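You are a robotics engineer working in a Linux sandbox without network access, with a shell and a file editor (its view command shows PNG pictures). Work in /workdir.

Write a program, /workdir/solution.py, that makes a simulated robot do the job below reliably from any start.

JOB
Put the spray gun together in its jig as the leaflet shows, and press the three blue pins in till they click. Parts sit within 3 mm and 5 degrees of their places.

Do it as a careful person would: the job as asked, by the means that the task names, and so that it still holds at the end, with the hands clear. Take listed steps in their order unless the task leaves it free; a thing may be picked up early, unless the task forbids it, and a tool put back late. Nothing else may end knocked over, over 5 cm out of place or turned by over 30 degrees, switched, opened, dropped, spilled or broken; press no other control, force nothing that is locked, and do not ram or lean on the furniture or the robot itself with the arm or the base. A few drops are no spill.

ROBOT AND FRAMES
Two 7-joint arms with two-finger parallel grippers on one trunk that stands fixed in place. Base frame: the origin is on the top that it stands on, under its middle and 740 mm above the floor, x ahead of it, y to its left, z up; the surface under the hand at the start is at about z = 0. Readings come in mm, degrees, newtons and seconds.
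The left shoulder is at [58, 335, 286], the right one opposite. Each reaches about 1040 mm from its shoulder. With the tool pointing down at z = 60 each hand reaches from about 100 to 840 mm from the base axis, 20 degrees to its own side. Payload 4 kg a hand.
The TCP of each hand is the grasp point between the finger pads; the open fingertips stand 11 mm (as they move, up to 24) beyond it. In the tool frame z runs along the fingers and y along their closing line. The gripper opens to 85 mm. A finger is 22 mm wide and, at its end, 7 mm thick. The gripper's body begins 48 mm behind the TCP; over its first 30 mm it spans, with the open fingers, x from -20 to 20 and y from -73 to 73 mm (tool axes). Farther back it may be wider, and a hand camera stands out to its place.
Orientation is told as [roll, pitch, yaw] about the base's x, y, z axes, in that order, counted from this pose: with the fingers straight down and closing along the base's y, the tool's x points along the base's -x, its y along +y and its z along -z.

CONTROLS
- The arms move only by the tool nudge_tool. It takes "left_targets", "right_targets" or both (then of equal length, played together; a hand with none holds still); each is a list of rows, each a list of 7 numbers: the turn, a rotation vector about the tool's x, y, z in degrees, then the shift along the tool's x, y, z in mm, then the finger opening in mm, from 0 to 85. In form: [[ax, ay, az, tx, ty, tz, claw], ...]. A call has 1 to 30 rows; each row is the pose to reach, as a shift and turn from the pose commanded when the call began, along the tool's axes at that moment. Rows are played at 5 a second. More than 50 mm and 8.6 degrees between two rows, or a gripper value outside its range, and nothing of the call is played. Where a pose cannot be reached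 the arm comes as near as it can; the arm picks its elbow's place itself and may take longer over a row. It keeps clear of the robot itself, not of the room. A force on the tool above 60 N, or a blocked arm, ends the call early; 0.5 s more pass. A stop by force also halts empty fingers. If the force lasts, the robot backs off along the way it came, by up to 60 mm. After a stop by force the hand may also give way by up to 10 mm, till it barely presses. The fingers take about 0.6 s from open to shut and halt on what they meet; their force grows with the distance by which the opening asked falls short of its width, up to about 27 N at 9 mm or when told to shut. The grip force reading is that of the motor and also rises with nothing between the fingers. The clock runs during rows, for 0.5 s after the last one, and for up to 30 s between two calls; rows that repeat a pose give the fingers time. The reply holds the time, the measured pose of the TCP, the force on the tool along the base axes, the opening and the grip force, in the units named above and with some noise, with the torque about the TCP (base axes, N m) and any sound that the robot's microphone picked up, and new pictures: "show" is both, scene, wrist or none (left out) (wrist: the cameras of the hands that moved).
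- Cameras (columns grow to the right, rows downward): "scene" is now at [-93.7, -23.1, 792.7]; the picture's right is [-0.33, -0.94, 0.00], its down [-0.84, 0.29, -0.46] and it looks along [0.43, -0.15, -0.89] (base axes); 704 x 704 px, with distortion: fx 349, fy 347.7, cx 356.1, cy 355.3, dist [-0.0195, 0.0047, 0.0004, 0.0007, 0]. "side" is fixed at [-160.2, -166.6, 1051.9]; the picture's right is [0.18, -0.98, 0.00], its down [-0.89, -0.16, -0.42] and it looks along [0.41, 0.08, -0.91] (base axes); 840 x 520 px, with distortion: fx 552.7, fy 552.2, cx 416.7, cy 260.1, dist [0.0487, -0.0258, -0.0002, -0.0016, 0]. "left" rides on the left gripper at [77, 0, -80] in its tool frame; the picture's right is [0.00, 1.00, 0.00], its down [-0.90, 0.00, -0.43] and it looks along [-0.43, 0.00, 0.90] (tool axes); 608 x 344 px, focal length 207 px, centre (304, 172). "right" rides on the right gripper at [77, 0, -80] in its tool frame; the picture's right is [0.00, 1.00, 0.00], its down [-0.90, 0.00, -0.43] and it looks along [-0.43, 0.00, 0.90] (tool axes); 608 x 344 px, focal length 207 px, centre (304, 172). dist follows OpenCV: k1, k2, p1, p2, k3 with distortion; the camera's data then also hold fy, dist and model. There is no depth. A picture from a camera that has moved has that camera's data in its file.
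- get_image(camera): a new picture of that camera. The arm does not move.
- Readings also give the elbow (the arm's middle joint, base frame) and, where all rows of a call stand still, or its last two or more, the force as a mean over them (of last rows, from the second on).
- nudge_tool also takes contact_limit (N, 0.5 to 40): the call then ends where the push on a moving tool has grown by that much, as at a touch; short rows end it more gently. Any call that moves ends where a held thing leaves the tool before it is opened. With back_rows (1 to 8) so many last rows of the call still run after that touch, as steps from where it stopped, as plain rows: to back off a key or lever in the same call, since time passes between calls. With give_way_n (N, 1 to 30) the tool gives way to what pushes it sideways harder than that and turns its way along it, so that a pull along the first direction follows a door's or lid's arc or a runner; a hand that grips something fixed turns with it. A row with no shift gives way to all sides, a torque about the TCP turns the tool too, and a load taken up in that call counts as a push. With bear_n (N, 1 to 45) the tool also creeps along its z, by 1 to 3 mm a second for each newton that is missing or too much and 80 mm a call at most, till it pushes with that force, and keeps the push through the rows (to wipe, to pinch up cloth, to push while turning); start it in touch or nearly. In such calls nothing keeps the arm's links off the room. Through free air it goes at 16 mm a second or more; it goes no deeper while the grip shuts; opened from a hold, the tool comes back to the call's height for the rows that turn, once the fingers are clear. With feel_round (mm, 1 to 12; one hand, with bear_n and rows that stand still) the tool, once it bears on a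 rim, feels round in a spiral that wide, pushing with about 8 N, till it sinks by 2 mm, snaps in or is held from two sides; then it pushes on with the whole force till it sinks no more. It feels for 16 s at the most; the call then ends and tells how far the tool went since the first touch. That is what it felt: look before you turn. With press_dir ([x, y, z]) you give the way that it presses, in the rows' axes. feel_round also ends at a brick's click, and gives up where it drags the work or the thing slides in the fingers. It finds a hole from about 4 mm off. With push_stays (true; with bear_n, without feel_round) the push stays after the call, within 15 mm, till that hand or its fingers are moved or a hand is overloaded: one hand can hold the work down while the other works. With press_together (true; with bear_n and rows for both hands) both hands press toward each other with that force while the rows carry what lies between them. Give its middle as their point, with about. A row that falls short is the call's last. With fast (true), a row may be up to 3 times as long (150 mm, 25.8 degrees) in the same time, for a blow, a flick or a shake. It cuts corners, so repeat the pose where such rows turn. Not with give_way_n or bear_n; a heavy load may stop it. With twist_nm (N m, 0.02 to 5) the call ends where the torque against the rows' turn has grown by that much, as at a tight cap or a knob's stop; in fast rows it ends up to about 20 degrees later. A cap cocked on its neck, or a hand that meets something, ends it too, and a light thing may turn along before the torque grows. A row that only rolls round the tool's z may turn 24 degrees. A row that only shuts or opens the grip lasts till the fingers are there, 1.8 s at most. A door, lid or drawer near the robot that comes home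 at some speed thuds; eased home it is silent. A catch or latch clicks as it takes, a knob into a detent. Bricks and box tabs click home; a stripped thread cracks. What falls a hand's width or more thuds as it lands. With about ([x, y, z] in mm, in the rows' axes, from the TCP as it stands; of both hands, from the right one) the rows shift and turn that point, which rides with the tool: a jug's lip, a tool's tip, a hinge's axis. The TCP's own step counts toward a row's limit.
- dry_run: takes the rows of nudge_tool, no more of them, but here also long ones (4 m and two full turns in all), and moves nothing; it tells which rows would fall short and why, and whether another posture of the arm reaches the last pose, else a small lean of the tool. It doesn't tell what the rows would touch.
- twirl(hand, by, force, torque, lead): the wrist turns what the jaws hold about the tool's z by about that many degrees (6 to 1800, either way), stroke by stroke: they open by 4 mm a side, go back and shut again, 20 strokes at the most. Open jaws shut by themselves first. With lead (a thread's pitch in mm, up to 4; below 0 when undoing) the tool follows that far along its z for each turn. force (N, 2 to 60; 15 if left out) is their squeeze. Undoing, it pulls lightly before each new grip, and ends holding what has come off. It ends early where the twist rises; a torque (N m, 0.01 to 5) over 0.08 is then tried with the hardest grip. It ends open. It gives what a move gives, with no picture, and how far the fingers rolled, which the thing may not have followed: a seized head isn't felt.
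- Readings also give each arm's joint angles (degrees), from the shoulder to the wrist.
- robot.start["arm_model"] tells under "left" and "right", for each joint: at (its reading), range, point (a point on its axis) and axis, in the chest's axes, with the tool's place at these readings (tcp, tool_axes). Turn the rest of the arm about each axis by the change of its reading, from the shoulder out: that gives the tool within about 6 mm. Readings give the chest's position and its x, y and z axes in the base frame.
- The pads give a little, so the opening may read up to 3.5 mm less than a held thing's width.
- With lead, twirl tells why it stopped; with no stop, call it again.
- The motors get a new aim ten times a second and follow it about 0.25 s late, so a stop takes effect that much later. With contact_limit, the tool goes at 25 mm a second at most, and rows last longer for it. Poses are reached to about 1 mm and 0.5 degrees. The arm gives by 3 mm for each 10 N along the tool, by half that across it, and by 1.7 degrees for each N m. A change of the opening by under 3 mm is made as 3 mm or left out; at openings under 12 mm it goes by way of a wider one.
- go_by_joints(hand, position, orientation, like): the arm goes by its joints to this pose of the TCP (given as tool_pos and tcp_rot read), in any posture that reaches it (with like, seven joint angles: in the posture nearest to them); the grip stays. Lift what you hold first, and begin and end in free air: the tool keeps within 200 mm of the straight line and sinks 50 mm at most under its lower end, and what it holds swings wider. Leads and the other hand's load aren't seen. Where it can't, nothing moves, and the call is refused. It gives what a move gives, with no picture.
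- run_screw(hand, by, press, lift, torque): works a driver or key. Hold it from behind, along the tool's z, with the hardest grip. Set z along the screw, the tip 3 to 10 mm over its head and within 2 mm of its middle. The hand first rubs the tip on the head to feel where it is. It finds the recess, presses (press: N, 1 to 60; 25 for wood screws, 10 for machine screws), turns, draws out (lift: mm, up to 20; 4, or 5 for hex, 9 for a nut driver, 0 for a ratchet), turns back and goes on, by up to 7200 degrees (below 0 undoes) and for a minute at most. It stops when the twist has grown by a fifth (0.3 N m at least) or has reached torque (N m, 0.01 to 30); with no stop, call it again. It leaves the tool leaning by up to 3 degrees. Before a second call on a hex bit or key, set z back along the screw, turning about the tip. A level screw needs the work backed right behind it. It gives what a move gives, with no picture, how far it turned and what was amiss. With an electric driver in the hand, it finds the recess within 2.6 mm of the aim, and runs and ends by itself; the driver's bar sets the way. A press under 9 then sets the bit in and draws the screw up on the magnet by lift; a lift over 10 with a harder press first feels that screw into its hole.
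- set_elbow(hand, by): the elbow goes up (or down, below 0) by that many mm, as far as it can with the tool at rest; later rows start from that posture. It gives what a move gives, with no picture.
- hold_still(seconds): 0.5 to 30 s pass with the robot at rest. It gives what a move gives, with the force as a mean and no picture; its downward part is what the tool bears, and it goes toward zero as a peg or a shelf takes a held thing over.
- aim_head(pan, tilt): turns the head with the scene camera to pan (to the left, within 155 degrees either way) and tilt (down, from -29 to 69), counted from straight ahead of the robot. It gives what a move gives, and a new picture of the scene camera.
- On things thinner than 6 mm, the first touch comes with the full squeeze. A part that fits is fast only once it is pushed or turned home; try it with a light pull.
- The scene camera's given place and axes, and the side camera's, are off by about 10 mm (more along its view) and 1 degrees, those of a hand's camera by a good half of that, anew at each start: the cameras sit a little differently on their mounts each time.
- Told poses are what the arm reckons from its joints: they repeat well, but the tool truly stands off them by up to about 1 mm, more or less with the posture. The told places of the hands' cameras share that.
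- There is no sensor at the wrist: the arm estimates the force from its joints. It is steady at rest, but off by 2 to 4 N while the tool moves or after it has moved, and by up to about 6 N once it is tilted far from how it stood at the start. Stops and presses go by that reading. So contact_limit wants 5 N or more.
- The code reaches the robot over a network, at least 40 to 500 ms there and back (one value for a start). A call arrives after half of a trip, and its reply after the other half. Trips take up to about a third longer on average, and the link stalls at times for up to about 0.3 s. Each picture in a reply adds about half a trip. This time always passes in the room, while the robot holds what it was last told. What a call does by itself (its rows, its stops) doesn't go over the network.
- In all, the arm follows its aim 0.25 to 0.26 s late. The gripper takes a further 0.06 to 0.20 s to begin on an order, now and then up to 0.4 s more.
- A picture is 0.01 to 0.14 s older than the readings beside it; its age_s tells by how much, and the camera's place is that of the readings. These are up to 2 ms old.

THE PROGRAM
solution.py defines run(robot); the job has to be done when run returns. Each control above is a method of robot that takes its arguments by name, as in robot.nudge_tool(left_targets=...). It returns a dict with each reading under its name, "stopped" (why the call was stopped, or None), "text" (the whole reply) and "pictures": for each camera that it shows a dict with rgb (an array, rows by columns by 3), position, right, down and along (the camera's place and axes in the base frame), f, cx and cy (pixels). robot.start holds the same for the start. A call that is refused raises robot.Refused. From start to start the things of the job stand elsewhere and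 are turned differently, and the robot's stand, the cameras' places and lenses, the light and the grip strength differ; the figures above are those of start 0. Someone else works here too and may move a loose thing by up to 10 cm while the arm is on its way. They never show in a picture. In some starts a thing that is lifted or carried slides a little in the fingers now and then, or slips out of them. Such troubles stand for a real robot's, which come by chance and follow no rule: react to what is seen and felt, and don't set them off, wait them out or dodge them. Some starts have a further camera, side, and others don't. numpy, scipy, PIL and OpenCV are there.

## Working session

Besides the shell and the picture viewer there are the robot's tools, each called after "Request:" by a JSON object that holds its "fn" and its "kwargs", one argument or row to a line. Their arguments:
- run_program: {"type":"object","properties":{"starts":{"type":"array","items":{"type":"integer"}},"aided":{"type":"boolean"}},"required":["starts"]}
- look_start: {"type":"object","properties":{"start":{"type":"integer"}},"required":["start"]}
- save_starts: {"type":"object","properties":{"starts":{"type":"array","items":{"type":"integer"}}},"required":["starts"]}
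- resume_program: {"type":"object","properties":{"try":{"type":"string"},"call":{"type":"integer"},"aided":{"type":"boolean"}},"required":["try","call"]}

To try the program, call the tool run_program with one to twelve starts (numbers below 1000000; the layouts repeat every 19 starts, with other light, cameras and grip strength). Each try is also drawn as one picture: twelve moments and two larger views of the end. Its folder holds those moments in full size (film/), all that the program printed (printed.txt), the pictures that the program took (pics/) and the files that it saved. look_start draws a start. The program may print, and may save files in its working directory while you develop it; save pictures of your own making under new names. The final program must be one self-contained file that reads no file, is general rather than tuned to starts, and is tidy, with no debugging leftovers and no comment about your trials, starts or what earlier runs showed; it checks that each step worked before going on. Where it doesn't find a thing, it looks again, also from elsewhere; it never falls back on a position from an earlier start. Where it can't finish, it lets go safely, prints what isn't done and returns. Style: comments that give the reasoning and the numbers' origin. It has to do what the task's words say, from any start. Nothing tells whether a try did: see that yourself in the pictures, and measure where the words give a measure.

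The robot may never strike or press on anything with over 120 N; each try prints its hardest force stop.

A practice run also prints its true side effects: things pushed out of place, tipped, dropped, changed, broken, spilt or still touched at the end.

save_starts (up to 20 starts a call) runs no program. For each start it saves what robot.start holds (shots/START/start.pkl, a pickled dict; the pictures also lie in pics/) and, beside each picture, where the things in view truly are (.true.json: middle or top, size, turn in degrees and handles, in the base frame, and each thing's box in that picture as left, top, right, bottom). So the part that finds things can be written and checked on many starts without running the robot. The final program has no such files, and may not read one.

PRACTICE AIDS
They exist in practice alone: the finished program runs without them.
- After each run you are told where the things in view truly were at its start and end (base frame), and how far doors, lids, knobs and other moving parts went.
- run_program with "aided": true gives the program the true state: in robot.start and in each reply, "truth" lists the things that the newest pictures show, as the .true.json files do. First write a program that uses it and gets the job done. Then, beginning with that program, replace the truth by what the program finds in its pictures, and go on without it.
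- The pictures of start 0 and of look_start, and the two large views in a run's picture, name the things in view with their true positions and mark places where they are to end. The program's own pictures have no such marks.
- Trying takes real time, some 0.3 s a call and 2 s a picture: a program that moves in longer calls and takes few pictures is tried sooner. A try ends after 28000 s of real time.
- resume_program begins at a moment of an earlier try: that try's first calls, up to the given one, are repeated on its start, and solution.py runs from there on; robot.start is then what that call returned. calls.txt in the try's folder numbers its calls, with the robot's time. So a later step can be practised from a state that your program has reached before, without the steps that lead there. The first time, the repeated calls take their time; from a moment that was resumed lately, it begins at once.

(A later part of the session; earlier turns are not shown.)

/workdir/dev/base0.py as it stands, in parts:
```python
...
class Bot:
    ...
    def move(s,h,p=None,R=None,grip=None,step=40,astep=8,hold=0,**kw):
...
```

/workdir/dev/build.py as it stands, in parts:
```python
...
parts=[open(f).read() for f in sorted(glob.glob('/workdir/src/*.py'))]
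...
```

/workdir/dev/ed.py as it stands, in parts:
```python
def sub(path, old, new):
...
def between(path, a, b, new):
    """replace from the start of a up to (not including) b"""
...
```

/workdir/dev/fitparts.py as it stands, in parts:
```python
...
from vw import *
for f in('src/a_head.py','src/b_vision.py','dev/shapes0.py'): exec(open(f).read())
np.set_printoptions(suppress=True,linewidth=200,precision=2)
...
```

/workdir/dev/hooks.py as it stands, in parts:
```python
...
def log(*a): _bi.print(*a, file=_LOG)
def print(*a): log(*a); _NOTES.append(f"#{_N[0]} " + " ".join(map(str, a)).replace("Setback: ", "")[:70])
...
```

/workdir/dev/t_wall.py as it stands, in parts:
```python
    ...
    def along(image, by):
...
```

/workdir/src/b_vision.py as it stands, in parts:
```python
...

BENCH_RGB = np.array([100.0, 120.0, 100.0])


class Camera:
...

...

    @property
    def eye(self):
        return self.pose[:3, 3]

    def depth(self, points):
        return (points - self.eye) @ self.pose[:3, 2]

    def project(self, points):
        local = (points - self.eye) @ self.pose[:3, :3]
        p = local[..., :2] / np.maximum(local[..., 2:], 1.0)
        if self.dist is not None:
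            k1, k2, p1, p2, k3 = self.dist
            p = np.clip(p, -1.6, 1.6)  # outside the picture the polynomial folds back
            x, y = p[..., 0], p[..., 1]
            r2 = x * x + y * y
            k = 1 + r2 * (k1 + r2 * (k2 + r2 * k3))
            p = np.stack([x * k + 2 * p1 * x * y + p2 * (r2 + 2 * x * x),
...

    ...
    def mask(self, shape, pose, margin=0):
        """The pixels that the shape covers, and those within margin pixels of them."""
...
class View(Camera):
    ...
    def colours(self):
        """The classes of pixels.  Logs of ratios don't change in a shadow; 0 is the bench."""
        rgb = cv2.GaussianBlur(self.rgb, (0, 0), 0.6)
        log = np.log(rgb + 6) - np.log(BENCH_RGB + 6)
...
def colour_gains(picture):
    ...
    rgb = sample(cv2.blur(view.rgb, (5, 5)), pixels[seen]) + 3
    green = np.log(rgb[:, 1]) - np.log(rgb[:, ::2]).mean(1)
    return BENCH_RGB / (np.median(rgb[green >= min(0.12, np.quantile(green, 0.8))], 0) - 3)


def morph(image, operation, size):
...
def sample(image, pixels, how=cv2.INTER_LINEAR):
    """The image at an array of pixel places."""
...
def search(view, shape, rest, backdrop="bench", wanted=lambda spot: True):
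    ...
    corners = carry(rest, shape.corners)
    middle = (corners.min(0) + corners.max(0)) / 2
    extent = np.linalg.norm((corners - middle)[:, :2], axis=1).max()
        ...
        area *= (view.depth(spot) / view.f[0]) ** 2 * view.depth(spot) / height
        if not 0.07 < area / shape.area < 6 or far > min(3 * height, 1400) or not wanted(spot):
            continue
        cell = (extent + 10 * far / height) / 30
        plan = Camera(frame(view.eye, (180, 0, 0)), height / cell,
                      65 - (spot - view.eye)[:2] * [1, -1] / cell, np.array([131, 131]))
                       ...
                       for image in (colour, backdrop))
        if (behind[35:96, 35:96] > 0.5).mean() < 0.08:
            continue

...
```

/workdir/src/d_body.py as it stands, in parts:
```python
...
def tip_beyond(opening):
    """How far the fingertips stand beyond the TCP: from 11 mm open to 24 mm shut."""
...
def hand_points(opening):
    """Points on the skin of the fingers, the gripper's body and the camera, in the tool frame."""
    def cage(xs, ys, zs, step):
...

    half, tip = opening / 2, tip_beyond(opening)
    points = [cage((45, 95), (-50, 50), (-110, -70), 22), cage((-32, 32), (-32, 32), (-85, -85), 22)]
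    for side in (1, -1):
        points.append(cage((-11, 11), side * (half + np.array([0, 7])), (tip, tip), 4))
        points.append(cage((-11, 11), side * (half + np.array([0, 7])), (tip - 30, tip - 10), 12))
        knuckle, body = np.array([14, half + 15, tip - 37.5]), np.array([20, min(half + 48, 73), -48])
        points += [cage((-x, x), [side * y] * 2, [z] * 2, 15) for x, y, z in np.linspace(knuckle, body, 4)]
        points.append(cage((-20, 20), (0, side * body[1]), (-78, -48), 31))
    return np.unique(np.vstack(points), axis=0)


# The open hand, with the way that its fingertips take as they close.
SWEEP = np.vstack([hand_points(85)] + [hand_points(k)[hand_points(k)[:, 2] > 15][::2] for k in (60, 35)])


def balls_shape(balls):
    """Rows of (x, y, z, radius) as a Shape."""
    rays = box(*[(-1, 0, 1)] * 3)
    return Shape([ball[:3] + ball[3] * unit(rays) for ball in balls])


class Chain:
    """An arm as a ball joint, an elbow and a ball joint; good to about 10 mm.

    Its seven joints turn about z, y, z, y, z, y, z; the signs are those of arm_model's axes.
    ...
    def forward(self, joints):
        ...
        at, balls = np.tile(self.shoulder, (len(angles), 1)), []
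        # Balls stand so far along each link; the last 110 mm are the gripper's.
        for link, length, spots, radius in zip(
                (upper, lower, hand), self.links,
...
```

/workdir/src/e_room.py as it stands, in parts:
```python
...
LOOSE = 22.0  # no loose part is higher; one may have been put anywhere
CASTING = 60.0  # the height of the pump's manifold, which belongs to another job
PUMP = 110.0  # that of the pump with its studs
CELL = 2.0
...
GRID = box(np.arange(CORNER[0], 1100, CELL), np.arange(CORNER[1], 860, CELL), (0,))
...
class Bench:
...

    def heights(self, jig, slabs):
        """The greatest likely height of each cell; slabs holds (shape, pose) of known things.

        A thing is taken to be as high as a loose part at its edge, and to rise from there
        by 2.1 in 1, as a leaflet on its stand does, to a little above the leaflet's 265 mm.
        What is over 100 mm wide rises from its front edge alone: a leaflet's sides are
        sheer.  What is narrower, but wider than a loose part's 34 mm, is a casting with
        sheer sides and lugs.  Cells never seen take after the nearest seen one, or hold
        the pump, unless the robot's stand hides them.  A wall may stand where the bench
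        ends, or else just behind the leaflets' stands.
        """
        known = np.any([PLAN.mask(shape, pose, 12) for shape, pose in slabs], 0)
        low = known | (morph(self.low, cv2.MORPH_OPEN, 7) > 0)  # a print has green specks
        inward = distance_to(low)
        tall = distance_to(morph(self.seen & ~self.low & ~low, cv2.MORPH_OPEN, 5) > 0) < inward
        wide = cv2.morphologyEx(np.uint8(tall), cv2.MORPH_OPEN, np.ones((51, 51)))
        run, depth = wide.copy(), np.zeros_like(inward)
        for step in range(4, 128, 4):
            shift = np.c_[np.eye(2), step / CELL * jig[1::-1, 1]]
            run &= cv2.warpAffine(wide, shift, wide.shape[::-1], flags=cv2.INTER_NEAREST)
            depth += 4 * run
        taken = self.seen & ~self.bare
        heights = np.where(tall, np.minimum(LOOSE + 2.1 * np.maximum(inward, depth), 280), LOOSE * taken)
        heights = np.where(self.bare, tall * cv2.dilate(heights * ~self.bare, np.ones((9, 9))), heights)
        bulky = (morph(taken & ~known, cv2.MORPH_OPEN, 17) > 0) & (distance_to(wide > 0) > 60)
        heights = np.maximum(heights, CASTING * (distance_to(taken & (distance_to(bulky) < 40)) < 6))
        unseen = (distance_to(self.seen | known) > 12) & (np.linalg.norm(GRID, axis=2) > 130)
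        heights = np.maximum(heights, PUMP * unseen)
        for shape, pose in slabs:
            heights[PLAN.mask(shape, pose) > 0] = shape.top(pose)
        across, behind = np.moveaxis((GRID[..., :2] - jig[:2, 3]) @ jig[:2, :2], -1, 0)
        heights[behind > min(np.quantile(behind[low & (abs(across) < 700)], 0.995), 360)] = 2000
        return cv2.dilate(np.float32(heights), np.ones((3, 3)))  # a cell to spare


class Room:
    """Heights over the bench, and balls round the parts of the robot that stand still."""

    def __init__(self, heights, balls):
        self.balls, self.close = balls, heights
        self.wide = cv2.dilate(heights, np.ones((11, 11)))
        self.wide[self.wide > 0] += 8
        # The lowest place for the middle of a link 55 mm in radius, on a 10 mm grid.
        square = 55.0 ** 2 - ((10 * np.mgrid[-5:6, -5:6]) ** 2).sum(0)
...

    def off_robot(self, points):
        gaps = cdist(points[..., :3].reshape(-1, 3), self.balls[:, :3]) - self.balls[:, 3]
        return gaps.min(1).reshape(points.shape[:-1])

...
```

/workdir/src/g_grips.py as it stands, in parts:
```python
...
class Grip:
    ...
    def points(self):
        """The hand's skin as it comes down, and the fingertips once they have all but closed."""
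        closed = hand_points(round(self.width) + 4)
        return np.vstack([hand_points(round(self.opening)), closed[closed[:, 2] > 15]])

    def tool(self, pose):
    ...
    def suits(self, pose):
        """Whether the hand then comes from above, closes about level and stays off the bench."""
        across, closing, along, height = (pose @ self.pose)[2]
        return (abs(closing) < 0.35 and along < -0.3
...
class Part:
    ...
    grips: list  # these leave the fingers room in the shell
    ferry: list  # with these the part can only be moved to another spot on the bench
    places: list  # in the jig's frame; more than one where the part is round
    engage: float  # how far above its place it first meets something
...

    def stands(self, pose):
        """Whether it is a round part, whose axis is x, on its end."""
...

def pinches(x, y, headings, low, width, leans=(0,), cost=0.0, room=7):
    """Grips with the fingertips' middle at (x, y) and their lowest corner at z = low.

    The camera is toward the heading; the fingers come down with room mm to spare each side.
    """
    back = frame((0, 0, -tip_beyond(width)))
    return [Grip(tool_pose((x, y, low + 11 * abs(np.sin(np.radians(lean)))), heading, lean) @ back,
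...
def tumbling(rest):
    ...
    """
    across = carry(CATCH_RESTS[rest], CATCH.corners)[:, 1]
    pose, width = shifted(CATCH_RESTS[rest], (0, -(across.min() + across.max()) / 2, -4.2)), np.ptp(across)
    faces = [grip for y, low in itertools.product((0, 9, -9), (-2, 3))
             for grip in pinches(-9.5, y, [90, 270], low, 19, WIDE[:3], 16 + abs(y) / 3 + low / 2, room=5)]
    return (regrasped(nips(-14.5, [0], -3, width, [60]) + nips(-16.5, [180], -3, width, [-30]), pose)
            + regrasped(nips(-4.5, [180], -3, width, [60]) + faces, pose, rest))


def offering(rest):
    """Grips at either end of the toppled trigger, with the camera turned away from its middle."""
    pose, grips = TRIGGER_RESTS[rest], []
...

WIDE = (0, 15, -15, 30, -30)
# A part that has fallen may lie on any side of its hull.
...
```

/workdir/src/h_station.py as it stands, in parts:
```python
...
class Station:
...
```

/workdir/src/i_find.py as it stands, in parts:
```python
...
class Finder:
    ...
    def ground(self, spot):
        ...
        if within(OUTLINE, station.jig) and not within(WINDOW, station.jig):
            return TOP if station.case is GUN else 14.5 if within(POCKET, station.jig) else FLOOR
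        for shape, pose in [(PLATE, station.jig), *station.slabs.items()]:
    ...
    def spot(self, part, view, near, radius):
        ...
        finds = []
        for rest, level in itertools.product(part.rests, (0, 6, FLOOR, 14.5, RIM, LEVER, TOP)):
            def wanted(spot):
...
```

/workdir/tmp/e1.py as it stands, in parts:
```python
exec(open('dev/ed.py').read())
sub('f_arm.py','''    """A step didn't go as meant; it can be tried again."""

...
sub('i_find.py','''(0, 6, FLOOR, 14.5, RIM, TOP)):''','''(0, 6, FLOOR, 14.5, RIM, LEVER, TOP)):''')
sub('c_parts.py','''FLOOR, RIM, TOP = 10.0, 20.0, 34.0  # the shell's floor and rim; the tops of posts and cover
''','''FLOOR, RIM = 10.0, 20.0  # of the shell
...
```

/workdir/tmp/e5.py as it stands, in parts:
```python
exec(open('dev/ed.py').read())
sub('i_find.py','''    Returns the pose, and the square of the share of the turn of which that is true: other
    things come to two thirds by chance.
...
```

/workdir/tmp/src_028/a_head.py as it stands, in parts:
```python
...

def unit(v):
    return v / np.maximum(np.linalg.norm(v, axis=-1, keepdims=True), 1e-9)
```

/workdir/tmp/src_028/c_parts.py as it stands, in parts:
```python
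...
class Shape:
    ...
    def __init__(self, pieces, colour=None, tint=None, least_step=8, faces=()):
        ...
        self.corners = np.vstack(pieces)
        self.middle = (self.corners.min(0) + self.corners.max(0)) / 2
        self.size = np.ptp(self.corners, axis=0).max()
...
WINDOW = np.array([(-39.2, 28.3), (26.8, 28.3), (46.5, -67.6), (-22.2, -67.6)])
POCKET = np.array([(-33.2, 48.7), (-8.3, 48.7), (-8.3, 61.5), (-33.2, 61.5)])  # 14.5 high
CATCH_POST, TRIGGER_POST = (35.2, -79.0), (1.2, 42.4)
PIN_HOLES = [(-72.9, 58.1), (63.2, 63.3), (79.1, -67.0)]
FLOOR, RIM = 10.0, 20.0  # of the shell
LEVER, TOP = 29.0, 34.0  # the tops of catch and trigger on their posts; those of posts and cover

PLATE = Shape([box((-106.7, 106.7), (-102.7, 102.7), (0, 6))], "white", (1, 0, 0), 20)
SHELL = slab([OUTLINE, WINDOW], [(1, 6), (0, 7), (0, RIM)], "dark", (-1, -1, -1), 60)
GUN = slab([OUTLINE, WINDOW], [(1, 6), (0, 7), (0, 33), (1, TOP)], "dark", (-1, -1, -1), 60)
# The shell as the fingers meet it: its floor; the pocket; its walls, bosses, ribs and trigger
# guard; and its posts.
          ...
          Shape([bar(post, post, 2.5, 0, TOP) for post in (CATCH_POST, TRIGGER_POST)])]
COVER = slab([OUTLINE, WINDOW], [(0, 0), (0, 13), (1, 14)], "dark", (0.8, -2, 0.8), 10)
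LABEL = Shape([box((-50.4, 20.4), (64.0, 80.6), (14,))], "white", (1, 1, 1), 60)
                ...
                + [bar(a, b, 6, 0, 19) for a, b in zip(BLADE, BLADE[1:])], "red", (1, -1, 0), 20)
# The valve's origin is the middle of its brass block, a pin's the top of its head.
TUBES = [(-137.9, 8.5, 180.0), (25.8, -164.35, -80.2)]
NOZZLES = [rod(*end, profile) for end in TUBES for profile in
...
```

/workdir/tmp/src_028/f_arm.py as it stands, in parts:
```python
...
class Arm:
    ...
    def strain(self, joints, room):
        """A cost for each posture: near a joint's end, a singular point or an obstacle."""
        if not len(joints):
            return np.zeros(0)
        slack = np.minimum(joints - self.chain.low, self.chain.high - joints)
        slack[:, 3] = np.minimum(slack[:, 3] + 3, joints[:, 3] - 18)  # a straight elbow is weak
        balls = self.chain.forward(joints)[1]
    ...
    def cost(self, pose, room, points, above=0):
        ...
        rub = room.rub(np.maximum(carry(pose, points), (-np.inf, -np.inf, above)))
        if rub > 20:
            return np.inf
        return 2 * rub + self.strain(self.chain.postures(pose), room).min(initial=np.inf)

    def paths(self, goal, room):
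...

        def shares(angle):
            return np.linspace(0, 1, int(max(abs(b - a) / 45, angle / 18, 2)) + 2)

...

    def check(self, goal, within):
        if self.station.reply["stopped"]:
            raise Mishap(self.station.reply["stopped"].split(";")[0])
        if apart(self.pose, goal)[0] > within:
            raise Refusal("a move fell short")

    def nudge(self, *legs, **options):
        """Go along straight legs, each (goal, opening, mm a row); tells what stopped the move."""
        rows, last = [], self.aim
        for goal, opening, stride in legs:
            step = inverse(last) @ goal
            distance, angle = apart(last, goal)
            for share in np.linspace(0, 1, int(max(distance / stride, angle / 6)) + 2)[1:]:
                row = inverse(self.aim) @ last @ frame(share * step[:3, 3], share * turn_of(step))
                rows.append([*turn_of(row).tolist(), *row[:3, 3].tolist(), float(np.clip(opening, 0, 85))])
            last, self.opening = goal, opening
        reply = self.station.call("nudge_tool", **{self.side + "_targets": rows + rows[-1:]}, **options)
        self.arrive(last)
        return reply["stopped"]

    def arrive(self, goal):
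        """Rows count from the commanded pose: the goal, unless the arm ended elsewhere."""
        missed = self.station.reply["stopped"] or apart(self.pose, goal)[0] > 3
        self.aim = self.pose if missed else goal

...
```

```bash
cd /workdir && cp -r src tmp/src_029 && awk 'length>100{print substr(FILENAME,5,1)":"FNR": "$0}' src/*.py
```

```text
b:85:         turns = (morph(log[..., 2], cv2.MORPH_TOPHAT, 7) > 0.22) & (abs(red - blue) < 0.4) & (light > 60)
c:91:                 + [bar((x, a), (x, b), 1, 0, RIM) for x, a, b in ((-34, 48, 62), (21, 60, 68), (53, 55, 80))]
d:43:     points = [cage((45, 95), (-50, 50), (-110, -70), 22), cage((-32, 32), (-32, 32), (-85, -85), 22)]
d:47:         knuckle, body = np.array([14, half + 15, tip - 37.5]), np.array([20, min(half + 48, 73), -48])
d:48:         points += [cage((-x, x), [side * y] * 2, [z] * 2, 15) for x, y, z in np.linspace(knuckle, body, 4)]
d:54: SWEEP = np.vstack([hand_points(85)] + [hand_points(k)[hand_points(k)[:, 2] > 15][::2] for k in (60, 35)])
e:50:         seen &= near[window] & (bare | (sample(cv2.dilate(view.hidden, np.ones((41, 41))), pixels) == 0))
e:77:         heights = np.where(tall, np.minimum(LOOSE + 2.1 * np.maximum(inward, depth), 280), LOOSE * taken)
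e:78:         heights = np.where(self.bare, tall * cv2.dilate(heights * ~self.bare, np.ones((9, 9))), heights)
e:80:         heights = np.maximum(heights, CASTING * (distance_to(taken & (distance_to(bulky) < 40)) < 6))
f:114:             return np.array([flat(0, 0, heading + t * turn) @ frame(turn=lean + t * (last_lean - lean)) @ DOWN
f:207:                 if np.abs(b - a).max() > JUMP and not self.swing(poses[k], a, b, room, rubs[k:k + 2]):
f:255:                 rows.append([*turn_of(row).tolist(), *row[:3, 3].tolist(), float(np.clip(opening, 0, 85))])
f:257:         reply = self.station.call("nudge_tool", **{self.side + "_targets": rows + rows[-1:]}, **options)
g:55:         return shifted(self.rests[rest], (spot - carry(self.rests[rest], self.shape.middle)) * [1, 1, 0])
g:78:         grips += pinches(*carry(flat(x, y, heading), (ahead, 0, 0))[:2], [heading], low, width, [lean], cost, room)
g:90:         x, y, _ = carry(flat(0, 0, heading), (along.mean() + aside, (across.min() + across.max()) / 2, 0))
g:125:     pose, width = shifted(CATCH_RESTS[rest], (0, -(across.min() + across.max()) / 2, -4.2)), np.ptp(across)
g:127:              for grip in pinches(-9.5, y, [90, 270], low, 19, WIDE[:3], 16 + abs(y) / 3 + low / 2, room=5)]
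g:128:     return (regrasped(nips(-14.5, [0], -3, width, [60]) + nips(-16.5, [180], -3, width, [-30]), pose)
g:149:     pinches(-3.7, 21, [-80, 100], 5, 9, WIDE, room=5) + pinches(-2.1, 11.7, [10, 190], 4, 38, WIDE, 2, room=5)
g:171:     pinches(5.1, -44.5, [99.8, -80.2], -7, 12, WIDE) + pinches(9.5, -70, [99.8, -80.2], -7, 12, WIDE, 5),
g:182:     [dataclasses.replace(grip, cost=cost) for grip, cost in zip(nips(2, [0], -4.5, 11.5, (60, 52)), (0, 2))],
g:183:     pinches(4.5, 0, [0, 180], -4, 11.5) + nips(4.5, [0, 180], -4.5, 11.5, WIDE[1:]) + all_round(PIN, -4)
h:51:             heights = np.maximum(heights, PLAN.mask(shape, self.jig @ place) * np.float32(shape.top(place)))
h:52:         balls = [other.chain.column if other is arm or self.parked == {arm} else other.chain.body(other.joints)
h:75:         balls = np.vstack([STAND] + [other.chain.body(other.joints)[:None if other is not arm else 20]
i:39:         here, there = (view.on_plane(np.argwhere(mask)[:, ::-1], level).mean(0) for mask in (own, blob))
i:56:         light = sample(view.rgb, view.project(carry(turned, patch) + facing), cv2.INTER_CUBIC).mean(2)
i:112:             start = flat(*spots[0, :2], np.angle(complex(*(spots[0] - spots[1])[:2]), deg=True), RIM)
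i:159:                                           and any(map(self.ground, carry(pose, CATCH.corners[::3])))):
i:163:         askew, share = max((fit_near(part, views, shifted(pose, far * ray), FALLEN if part is CATCH_PART else ASKEW)
i:194:         pins = [(station.jig @ place)[:3, 3] for done, place in station.fitted.items() if done.shape is PIN]
i:224:                 real = level or view.colours["bench"][view.mask(part.shape, pose, 12) > 0].sum() > 100
i:232:         if part in (CATCH_PART, TRIGGER_PART) and close(on_post[:3, 3]):  # the post spoils its image
i:233:             fits = [fit_near(part, [view], on_post @ flat(0, 0, turn), LEVEL) for turn in (0, -20, 20)]
i:259:             if station.jig_distance(spot) < 420 and distance_to(station.bench.bare)[cells(spot)] < 120:
j:49:         """A cost for what is like a failed attempt: the same place for the fingers, or for the arm."""
j:74:                 ways.append(Way(min(costs) + grip.cost, arm, grip, part.places[np.argmin(costs)], None))
j:89:         poses = [pose @ frame(turn=(turn, 0, 0)) for turn in range(0, 360, 30 if part.stands(pose) else 360)]
j:115:             cost = self.grip_cost(carrier, target, grip, rooms[carrier]) + apart(pose, target)[1] / 200
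j:118:                             + self.grip_cost(way.arm, target, way.grip, rooms[way.arm]) for way in ways)
j:193:                   (shifted(tool, 22 * UP), grip.opening, 5), (tool, grip.opening, 3), contact_limit=TOUCH)
j:219:             return room.rub(carry(pose, around + move)) + 10 * (blocked.max() - blocked[0]) + abs(move).sum() / 30
j:225:             start, end = (pose @ tool_pose(crown + (0, aside, 0) + way, yaw) @ frame(-tip_beyond(0) * UP)
j:240:         arm.nudge((shifted(start, 16 * UP), 0, 6), (shifted(start, -3 * UP), 0, 1.5), contact_limit=TOUCH)
j:242:         arm.nudge((shifted(arm.aim, 6 * UP), 0, 2), (hover(arm.aim), 0, 12), (hover(arm.aim), 85, 1))
j:267:         pose, share = fit_part(part, [view], lambda x: tool @ about(pinch, x[:3], x[3:]) @ held, sigma)
j:278:         grips = [grip for grip in part.ferry if (grip.pose[1, 3] - self.grip.pose[1, 3]) * ahead > 65
j:288:             costs = [grip.cost + cost_of(taker, pose @ grip.pose, room, hand_points(30)) for grip in grips]
j:292:         for spot, yaw, roll in itertools.product(box(range(250, 600, 100), (-120, 0, 120), (85, 130, 180)),
j:336:         self.arm.nudge(*[(shifted(end, rise * UP), 0, stride) for rise, stride in legs], contact_limit=limit)
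j:378:             self.lower(part, shifted(station.jig @ place, aside), part.engage, TOUCH * (1 + (part.shape is PIN)))
j:380:                 arm.nudge((arm.aim, 0, 1), bear_n=9, feel_round=4, press_dir=(-arm.aim[2, :3]).tolist())
j:392:         for (arm, room), yaw, lean in itertools.product(self.rooms().items(), range(0, 360, 30), (0, 15, -15)):
j:395:             cost = sum(arm.cost(shifted(home, rise * UP), room, hand_points(0), TOP + 9) for rise in (-5, 40))
j:396:             options.append((cost + abs(lean) / 4 + 6 * (arm is not self.arm) + self.distaste(arm, home)
j:426:         if part is SPRING_PART:  # its fit strays by 2.5 mm and 4 degrees; its pocket holds it closer
j:432:         return share > SURE and np.linalg.norm(shift, axis=1).max() < 2.4 and apart(seen, place)[1] < 4
j:436:         return self.sits(part, self.look_at(part.shape, self.station.jig @ part.places[0], self.arm))
j:439:         """See that the inner parts still sit right, and where the jig is, before the cover hides them.
j:462:                 rubs = [rooms[way.arm].rub(carry(way.grip.tool(pose), way.grip.points)) for way in ways]
j:468:                 ways = [way for way, rub in zip(ways, rubs) if rub <= (GRAZING if least > FREE else FREE)]
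j:480:             if self.grip_cost(arm, pose, self.grip, room) > self.grip_cost(arm, planned, self.grip, room) + 3:
j:498:             next(self.finder.sightings(SPRING_PART, station.overviews), None)  # puts its block on the map
j:525:                 arm.nudge((shifted(arm.aim, -height * UP), 0, max(2, height / 25)), contact_limit=TOUCH)
j:538:             except (Mishap, ArithmeticError, ValueError, cv2.error) as why:  # the others: a fit to nothing
j:551:     print("Not done: " + ", ".join(part.name for part in left) if left else "The spray gun is put together.")
```

```bash
cd /workdir && python3 - <<'E'
exec(open('dev/ed.py').read())
# ---------------- a
s=open('src/a_head.py').read()
doc='''"""Put the spray gun together in its jig.

The leaflet's order is: safety catch, trigger, spring, valve, cover, and three pins that are
pressed till they click.

The head's camera finds the jig and maps the bench.  The parts have under 1 mm of play and the
cameras' told places are off by several, so each hand's camera is first measured against the
jig.  Each part is then found by its colour and shape, fitted to a close picture, gripped, seen
again in the fingers along with the jig, and lowered with a limit on the force.  The depth that
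it reaches and one more picture tell whether it sits.  A part that has been moved or has fallen
is looked for anew; one that lies badly is regripped by way of a free spot on the bench.

Numbers: the robot's are from its description and its cameras' pictures, the kit's are measured
from pictures of the parts.  Costs have no unit and only rank the choices: 1 is a small
inconvenience, 10 a reason to look for another way.
"""

'''
open('src/a_head.py','w').write(doc+s)
# ---------------- b
sub('b_vision.py','BENCH_RGB = np.array([100.0, 120.0, 100.0])\n','BENCH_RGB = np.array([100.0, 120.0, 100.0])  # every picture is scaled to show the bench so\n')
sub('b_vision.py','''        """The classes of pixels.  Logs of ratios don't change in a shadow; 0 is the bench."""
''','''        """The classes of pixels; each limit lies between two neighbouring colours of the scene.

        Logs of the ratios of red and blue to green don't change in a shadow; 0 is the bench.
        """
''')
sub('b_vision.py','''        turns = (morph(log[..., 2], cv2.MORPH_TOPHAT, 7) > 0.22) & (abs(red - blue) < 0.4) & (light > 60)
''','''        thin = morph(log[..., 2], cv2.MORPH_TOPHAT, 7) > 0.22
        turns = thin & (abs(red - blue) < 0.4) & (light > 60)
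''')
sub('b_vision.py','''    green = np.log(rgb[:, 1]) - np.log(rgb[:, ::2]).mean(1)
    return BENCH_RGB''','''    green = np.log(rgb[:, 1]) - np.log(rgb[:, ::2]).mean(1)
    # The bench is about 18 % greener than grey; at least the greenest fifth is taken for it.
    return BENCH_RGB''')
sub('b_vision.py','''        if not 0.07 < area / shape.area < 6 or far''','''        # A blob may be a small piece of the thing, or the thing run together with others.
        if not 0.07 < area / shape.area < 6 or far''')
sub('b_vision.py','''        cell = (extent + 10 * far / height) / 30
''','''        cell = (extent + 10 * far / height) / 30  # mm a pixel: the shape spans 60 of the 131
''')
sub('b_vision.py','''        if (behind[35:96, 35:96] > 0.5).mean() < 0.08:
''','''        if (behind[35:96, 35:96] > 0.5).mean() < 0.08:  # too little backdrop to be worth a match
''')
# ---------------- c
between('c_parts.py','# The shell as the fingers meet it','COVER = slab','''RIBS = [bar((x, a), (x, b), 1, 0, RIM) for x, a, b in ((-34, 48, 62), (21, 60, 68), (53, 55, 80))]
BOSSES = [bar(hole, hole, 5, 0, RIM) for hole in PIN_HOLES]
GUARD = bar((-45, 26), (-28, -66), 5, 0, RIM)
# The shell as the fingers meet it, by height: floor, the pocket's sides, walls and ribs, posts.
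RELIEF = [slab([OUTLINE, WINDOW], [(0, FLOOR)]),
          Shape([bar((-34, y), (-10, y), 1, 0, 17) for y in (48, 62)]),
          Shape(slab([OUTLINE, WINDOW], [(2.5, 0), (0, RIM)]).pieces + BOSSES + RIBS + [GUARD]),
          Shape([bar(post, post, 2.5, 0, TOP) for post in (CATCH_POST, TRIGGER_POST)])]
''')
sub('c_parts.py','''POCKET = np.array([(-33.2, 48.7), (-8.3, 48.7), (-8.3, 61.5), (-33.2, 61.5)])  # 14.5 high
''','''POCKET = np.array([(-33.2, 48.7), (-8.3, 48.7), (-8.3, 61.5), (-33.2, 61.5)])  # of the spring
''')
sub('c_parts.py','''FLOOR, RIM = 10.0, 20.0  # of the shell
''','''SEAT, FLOOR, BED, RIM = 6.0, 10.0, 14.5, 20.0  # the shell's underside, floor, pocket and rim
''')
sub('c_parts.py','''(-102.7, 102.7), (0, 6))]''','''(-102.7, 102.7), (0, SEAT))]''')
sub('c_parts.py','''SHELL = slab([OUTLINE, WINDOW], [(1, 6), (0, 7), (0, RIM)], "dark", (-1, -1, -1), 60)
GUN = slab([OUTLINE, WINDOW], [(1, 6), (0, 7), (0, 33), (1, TOP)], "dark", (-1, -1, -1), 60)
''','''SHELL = slab([OUTLINE, WINDOW], [(1, SEAT), (0, 7), (0, RIM)], "dark", (-1, -1, -1), 60)
GUN = slab([OUTLINE, WINDOW], [(1, SEAT), (0, 7), (0, 33), (1, TOP)], "dark", (-1, -1, -1), 60)
''')
sub('c_parts.py','''# The valve's origin is the middle of its brass block, a pin's the top of its head.
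''','''# The origin of a lever is under its bore, the valve's in the middle of its brass block, and a
# pin's on the top of its head.  A tube is given by its outer end and its heading.
''')
sub('i_find.py','else 14.5 if within(POCKET','else BED if within(POCKET')
sub('i_find.py','(0, 6, FLOOR, 14.5, RIM, LEVER, TOP)','(0, SEAT, FLOOR, BED, RIM, LEVER, TOP)')
# ---------------- d
between('d_body.py','''    half, tip = opening / 2, tip_beyond(opening)
    points = [cage((45''','def balls_shape','''    half, tip = opening / 2, tip_beyond(opening)
    camera = cage((45, 95), (-50, 50), (-110, -70), 22)
    points = [camera, cage((-32, 32), (-32, 32), (-85, -85), 22)]
    for side in (1, -1):
        pad, body = side * (half + np.array([0, 7])), side * min(half + 48, 73)
        links = np.linspace((14, side * (half + 15), tip - 37.5), (20, body, -48), 4)
        points += [cage((-11, 11), pad, (tip, tip), 4),
                   cage((-11, 11), pad, (tip - 30, tip - 10), 12),
                   *(cage((-x, x), (y, y), (z, z), 15) for x, y, z in links),
                   cage((-20, 20), (0, body), (-78, -48), 31)]
    return np.unique(np.vstack(points), axis=0)


def tip_points(opening):
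    """The fingertips' share of these points, for a hand that is at least half shut."""
    points = hand_points(opening)
    return points[points[:, 2] > 15]


# The open hand, with the way that its fingertips take as they close.
SWEEP = np.vstack([hand_points(85), tip_points(60)[::2], tip_points(35)[::2]])


''')
sub('g_grips.py','''        closed = hand_points(round(self.width) + 4)
        return np.vstack([hand_points(round(self.opening)), closed[closed[:, 2] > 15]])
''','''        return np.vstack([hand_points(round(self.opening)), tip_points(round(self.width) + 4)])
''')
sub('d_body.py','''        # Balls stand so far along each link; the last 110 mm are the gripper's.
''','''        # Balls of each link's radius stand so far along it; the last 110 mm are the gripper's.
''')
# ---------------- e
sub('e_room.py','''        seen &= near[window] & (bare | (sample(cv2.dilate(view.hidden, np.ones((41, 41))), pixels) == 0))
''','''        beside = sample(cv2.dilate(view.hidden, np.ones((41, 41))), pixels) > 0
        seen &= near[window] & (bare | ~beside)
''')
between('e_room.py','''    def heights(self, jig, slabs):''','''class Room:''','''    def heights(self, jig, slabs):
        """The greatest likely height of each cell; slabs holds (shape, pose) of known things."""
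        known = np.any([PLAN.mask(shape, pose, 12) for shape, pose in slabs], 0)
        low = known | (morph(self.low, cv2.MORPH_OPEN, 7) > 0)  # a print has green specks
        inward = distance_to(low)
        # Cells never seen take after the nearest seen one.
        tall = distance_to(morph(self.seen & ~self.low & ~low, cv2.MORPH_OPEN, 5) > 0) < inward

        # A thing is taken to be as high as a loose part at its edge, and to rise from there by
        # 2.1 in 1, as a leaflet on its stand does, to a little above the leaflet's 265 mm.  What
        # is over 100 mm wide rises from its front edge alone: a leaflet's sides are sheer.
        wide = cv2.morphologyEx(np.uint8(tall), cv2.MORPH_OPEN, np.ones((51, 51)))
        solid, depth = wide.copy(), np.zeros_like(inward)
        for step in range(4, 128, 4):
            shift = np.c_[np.eye(2), step / CELL * jig[1::-1, 1]]
            solid &= cv2.warpAffine(wide, shift, wide.shape[::-1], flags=cv2.INTER_NEAREST)
            depth += 4 * solid
        taken = self.seen & ~self.bare
        slope = np.minimum(LOOSE + 2.1 * np.maximum(inward, depth), 280)
        heights = np.where(tall, slope, LOOSE * taken)
        specks = tall * cv2.dilate(heights * ~self.bare, np.ones((9, 9)))
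        heights = np.where(self.bare, specks, heights)

        # What is narrower, but wider than a loose part's 34 mm, is a casting with lugs.
        bulky = (morph(taken & ~known, cv2.MORPH_OPEN, 17) > 0) & (distance_to(wide > 0) > 60)
        casting = distance_to(taken & (distance_to(bulky) < 40)) < 6
        # What is well out of sight may hold the pump, unless it is the robot's stand that hides it.
        unseen = (distance_to(self.seen | known) > 12) & (np.linalg.norm(GRID, axis=2) > 130)
        heights = np.max([heights, CASTING * casting, PUMP * unseen], 0)
        for shape, pose in slabs:
            heights[PLAN.mask(shape, pose) > 0] = shape.top(pose)

        # A wall may stand where the bench ends, or else just behind the leaflets' stands.
        across, behind = np.moveaxis((GRID[..., :2] - jig[:2, 3]) @ jig[:2, :2], -1, 0)
        heights[behind > min(np.quantile(behind[low & (abs(across) < 700)], 0.995), 360)] = 2000
        return cv2.dilate(np.float32(heights), np.ones((3, 3)))  # a cell to spare


''')
sub('e_room.py','''        self.wide = cv2.dilate(heights, np.ones((11, 11)))
        self.wide[self.wide > 0] += 8
''','''        self.wide = cv2.dilate(heights, np.ones((11, 11)))  # with 10 mm beside and 8 mm above
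        self.wide[self.wide > 0] += 8
''')
sub('e_room.py','''    def off_robot(self, points):
''','''    def off_robot(self, points):
        """Each point's distance from the nearest ball."""
''')
# ---------------- f
sub('f_arm.py','''            return np.array([flat(0, 0, heading + t * turn) @ frame(turn=lean + t * (last_lean - lean)) @ DOWN
                             for t in shares(max(abs(turn), np.linalg.norm(last_lean - lean)))])
''','''            tilt = last_lean - lean
            return np.array([flat(0, 0, heading + t * turn) @ frame(turn=lean + t * tilt) @ DOWN
                             for t in shares(max(abs(turn), np.linalg.norm(tilt)))])
''')
sub('f_arm.py','''        def shares(angle):
''','''        def shares(angle):  # steps of 45 mm and 18 degrees are well under the hand's own size
''')
sub('f_arm.py','''                if np.abs(b - a).max() > JUMP and not self.swing(poses[k], a, b, room, rubs[k:k + 2]):
                    cost += 100 if poses[k:k + 2, 2, 3].min() > 230 else np.inf
''','''                pair = slice(k, k + 2)
                if np.abs(b - a).max() > JUMP and not self.swing(poses[k], a, b, room, rubs[pair]):
                    cost += 100 if poses[pair, 2, 3].min() > 230 else np.inf
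''')
between('f_arm.py','''    def check(self, goal, within):''','''    def arrive(self, goal):''','''    def check(self, goal, within):
        """Raise if the last move was stopped, or didn't end within so many mm of its goal."""
        if self.station.reply["stopped"]:
            raise Mishap(self.station.reply["stopped"].split(";")[0])
        if apart(self.pose, goal)[0] > within:
            raise Refusal("a move fell short")

    def nudge(self, *legs, **options):
        """Go along straight legs, each (goal, opening, mm a row); tells what stopped the move."""
        rows, last = [], self.aim
        for goal, opening, stride in legs:
            step, claw = inverse(last) @ goal, float(np.clip(opening, 0, 85))
            distance, angle = apart(last, goal)
            # A row may turn by 8.6 degrees at the most.
            for share in np.linspace(0, 1, int(max(distance / stride, angle / 6)) + 2)[1:]:
                row = inverse(self.aim) @ last @ frame(share * step[:3, 3], share * turn_of(step))
                rows.append([*turn_of(row).tolist(), *row[:3, 3].tolist(), claw])
            last, self.opening = goal, opening
        rows.append(rows[-1])  # the arm follows its aim about one row late
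        reply = self.station.call("nudge_tool", **{self.side + "_targets": rows}, **options)
        self.arrive(last)
        return reply["stopped"]

''')
sub('f_arm.py','''        """A cost for each posture: near a joint's end, a singular point or an obstacle."""
''','''        """A cost for each posture: near a joint's end, a singular point or an obstacle.

        It sets in about 20 degrees or 25 mm before these.  A high elbow is preferred.
        """
''')
sub('f_arm.py','''        if rub > 20:
            return np.inf
''','''        if rub > 20:  # about a whole fingertip
            return np.inf
''')
E
python3 dev/build.py dev/hooks.py; sed -n 1,22p src/d_body.py >/dev/null; awk 'length>100{print substr(FILENAME,5,1)":"FNR": "$0}' src/[a-f]*.py
```

```text
(no output)
```

```bash
cd /workdir && python3 - <<'E'
exec(open('dev/ed.py').read())
sub('g_grips.py','''    ferry: list  # with these the part can only be moved to another spot on the bench
''','''    ferry: list  # with these grips the part can only be moved to another spot on the bench
''')
between('g_grips.py','''    def stands(self, pose):''','''def pinches(''','''    @property
    def small(self):
        """Whether it is the spring or a pin: these are round about their x axis, and roll."""
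        return len(self.places) > 1

    def stands(self, pose):
        """Whether it is a small part on its end."""
        return self.small and abs(pose[2, 0]) > 0.7

    def lying_at(self, spot, rest=0):
        """Its pose on the bench with its middle over the spot."""
        pose = self.rests[rest]
        return shifted(pose, (spot - carry(pose, self.shape.middle)) * [1, 1, 0])


''')
sub('g_grips.py','''        """Whether the hand then comes from above, closes about level and stays off the bench."""
''','''        """Whether the hand then points down, closes within 20 degrees of level and is off the bench."""
''' .replace('Whether the hand then points down, closes within 20 degrees of level and is off the bench.','Whether the hand then comes from above, closes about level and stays off the bench.'))
sub('g_grips.py','''    The camera is toward the heading; the fingers come down with room mm to spare each side.
    """''','''    The camera is toward the heading; the fingers come down with room mm to spare each side.
    A leaning pad's corner is lower than its middle, which is 11 mm from it.
    """''')
sub('g_grips.py','''        grips += pinches(*carry(flat(x, y, heading), (ahead, 0, 0))[:2], [heading], low, width, [lean], cost, room)
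''','''        tips = carry(flat(x, y, heading), (ahead, 0, 0))
        grips += pinches(*tips[:2], [heading], low, width, [lean], cost, room)
''')
sub('g_grips.py','''        x, y, _ = carry(flat(0, 0, heading), (along.mean() + aside, (across.min() + across.max()) / 2, 0))
''','''        x, y, _ = carry(flat(0, 0, heading), (along.mean() + aside, midway(across), 0))
''')
sub('a_head.py','''def unit(v):''','''def midway(values):
    return (values.min(0) + values.max(0)) / 2


def unit(v):''')
sub('b_vision.py','middle = (corners.min(0) + corners.max(0)) / 2','middle = midway(corners)')
sub('c_parts.py','self.middle = (self.corners.min(0) + self.corners.max(0)) / 2','self.middle = midway(self.corners)')
between('g_grips.py','''    across = carry(CATCH_RESTS[rest], CATCH.corners)''','''def offering(''','''    across = carry(CATCH_RESTS[rest], CATCH.corners)[:, 1]
    pose, width = shifted(CATCH_RESTS[rest], (0, -midway(across), -4.2)), np.ptp(across)
    by_top = nips(-14.5, [0], -3, width, [60]) + nips(-16.5, [180], -3, width, [-30])
    others = nips(-4.5, [180], -3, width, [60])
    for y, low in itertools.product((0, 9, -9), (-2, 3)):
        others += pinches(-9.5, y, [90, 270], low, 19, LEANS[:3], 16 + abs(y) / 3 + low / 2, room=5)
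    return regrasped(by_top, pose) + regrasped(others, pose, rest)


''')
between('g_grips.py','''WIDE = (0, 15''',None,'''LEANS = (0, 15, -15, 30, -30)
# A part that has fallen may lie on any side of its hull.
CATCH_RESTS = [lying(0)] + [toppled(CATCH, heading) for heading in (15.7, 155.5, 259.5, None)]
TRIGGER_RESTS = [lying(0)] + [toppled(TRIGGER, heading) for heading in (0.1, 182.3, None)]

# The catch is held high on its thumb lever, so that the fingertips stay above the shell's rim.
# Held up by the rim or a rib, a part would stop 4.5 mm short or more.
CATCH_PART = Part(
    "safety catch", CATCH, [CATCH], CATCH_RESTS,
    grips=pinches(-3.55, 20.2, [-80], 10.5, 9, (0, 10, -10), room=5),
    ferry=(pinches(-3.7, 21, [-80, 100], 5, 9, LEANS, room=5)
           + pinches(-2.1, 11.7, [10, 190], 4, 38, LEANS, 2, room=5)
           + tumbling(1) + tumbling(2) + tumbling(3)),
    places=[flat(*CATCH_POST, 0, FLOOR)], engage=TOP - FLOOR, play=0.7)

# The trigger is held by its blade, where the fingers come down in the shell's window.
TRIGGER_PART = Part(
    "trigger", TRIGGER, [TRIGGER], TRIGGER_RESTS,
    grips=(pinches(-3.2, -30, [84], 4, 12, LEANS[:3], room=6)
           + pinches(-3.5, -50, [92.3], 4, 12, LEANS[:3], 2, room=6)),
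    ferry=[grip for x, y, heading, width in (
        (0, 4, 90, 17), (-2.7, -25, 84, 12), (-3.5, -52, 92.3, 12), (-2.6, -70, 92.3, 12),
        (0.9, -105, 97.4, 12)) for grip in pinches(
            x, y, [heading, heading + 180], 4, width, LEANS, abs(y + 52) / 20, room=5)],
    places=[flat(*TRIGGER_POST, 0, FLOOR)], engage=TOP - FLOOR, play=0.7, snag=3.5,
    passing=offering(1) + offering(2) + offering(3))

# The fingertips reach just under the spring's axis, and so stay above the pocket's sides.
# Between the rib and the trigger's arm it has 2.5 mm to spare.
SPRING_PART = Part(
    "spring", SPRING, [SPRING], [lying(5.5), on_end(12.5)],
    grips=pinches(0, 0, [0, 180], -2.3, 11, room=4),
    ferry=(all_round(SPRING, -2.6, 1.7) + nips(0, [0, 180], -2.8, 11, LEANS[1:], room=4)
           + [grip for y in (0, 2.5, -2.5)
              for grip in nips(0, [90, 270], -2, 25, (40, -40), 4, 3.5, y)]
           + nips(7.5, [0], -3.5, 11, [-30], 8)),  # this one lays it down if it stands on end
    places=[flat(-19.8, 55, yaw, RIM) for yaw in (0, 180)], engage=15, play=0.65, drop=0.8)

# The valve is held by its inlet pipe, near its centre of mass and between two ribs.
VALVE_PART = Part(
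    "valve", VALVE, [BRASS], [lying(9.5)],
    grips=pinches(5.1, -44.5, [99.8], -3, 12, room=4),
    ferry=(pinches(5.1, -44.5, [99.8, -80.2], -7, 12, LEANS)
           + pinches(9.5, -70, [99.8, -80.2], -7, 12, LEANS, 5)),
    places=[flat(39, 67.3, 0, RIM)], engage=12, play=0.7, drop=0.5)

# The cover is held across the handle, with one finger in the window.  A post that it misses
# holds it up by 4 mm or more.
COVER_PART = Part(
    "cover", COVER, [COVER, LABEL], [lying(0)],
    grips=pinches(53.6, 7.5, [101.8], 2.5, 44.2, (0, 12, -12), room=6),
    ferry=(pinches(53.6, 7.5, [101.8, -78.2], 2, 44.2, LEANS)
           + pinches(-5, 59.3, [0, 180], 2, 62, LEANS, 1)),
    places=[flat(0, 0, 0, RIM)], engage=TOP - RIM, play=0.7, snag=2.0)

# A pin is taken by its head from behind, so that a quarter turn about the pads stands it up
# with its shaft free.  It is 26.8 mm long, and is let go with its tip 10 mm under the cover's top.
PIN_PARTS = [Part(
    f"pin {number}", PIN, [PIN], [lying(5.75), on_end(0)],
    grips=[dataclasses.replace(grip, cost=cost)
           for grip, cost in zip(nips(2, [0], -4.5, 11.5, (60, 52)), (0, 2))],
    ferry=(pinches(4.5, 0, [0, 180], -4, 11.5) + nips(4.5, [0, 180], -4.5, 11.5, LEANS[1:])
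           + all_round(PIN, -4)
           + nips(24, [0], -4.5, 4.8, [-30], 15)),  # this one lays it down if it stands on its head
    places=[flat(*hole, yaw, TOP + 26.8 - 10) @ frame(turn=(0, 90, 0))
            for yaw in range(0, 360, 20)],
    engage=10, play=1.3) for number, hole in enumerate(PIN_HOLES, 1)]

PARTS = [CATCH_PART, TRIGGER_PART, SPRING_PART, VALVE_PART, COVER_PART] + PIN_PARTS
''')
E
cat > dev/same.py <<'E'
import glob,sys,numpy as np
def ld(d):
    g={'__name__':'m'}; import types; m=types.ModuleType('m'); sys.modules['m']=m
    exec(''.join(open(f).read() for f in sorted(glob.glob(d+'/*.py'))),m.__dict__); return m
A,B=ld(sys.argv[1]),ld('src')
for p,q in zip(A.PARTS,B.PARTS):
    for f in ('grips','ferry','passing'):
        a,b=getattr(p,f),getattr(q,f); assert len(a)==len(b),(p.name,f)
        for g,h in zip(a,b): assert np.allclose(g.pose,h.pose) and np.allclose([g.width,g.opening,g.cost,g.rest],[h.width,h.opening,h.cost,h.rest]) and np.allclose(g.points,h.points),(p.name,f)
    assert np.allclose(p.places,q.places) and np.allclose(p.rests,q.rests) and (p.engage,p.play,p.snag,p.drop)==(q.engage,q.play,q.snag,q.drop)
assert np.allclose(A.SWEEP,B.SWEEP)
for a,b in zip(A.RELIEF,B.RELIEF): assert np.allclose(a.corners,b.corners)
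print('same')
E
python3 dev/same.py tmp/src_029;  awk 'length>100{print substr(FILENAME,5,1)":"FNR": "$0}' src/[a-g]*.py
```

```text
same
```

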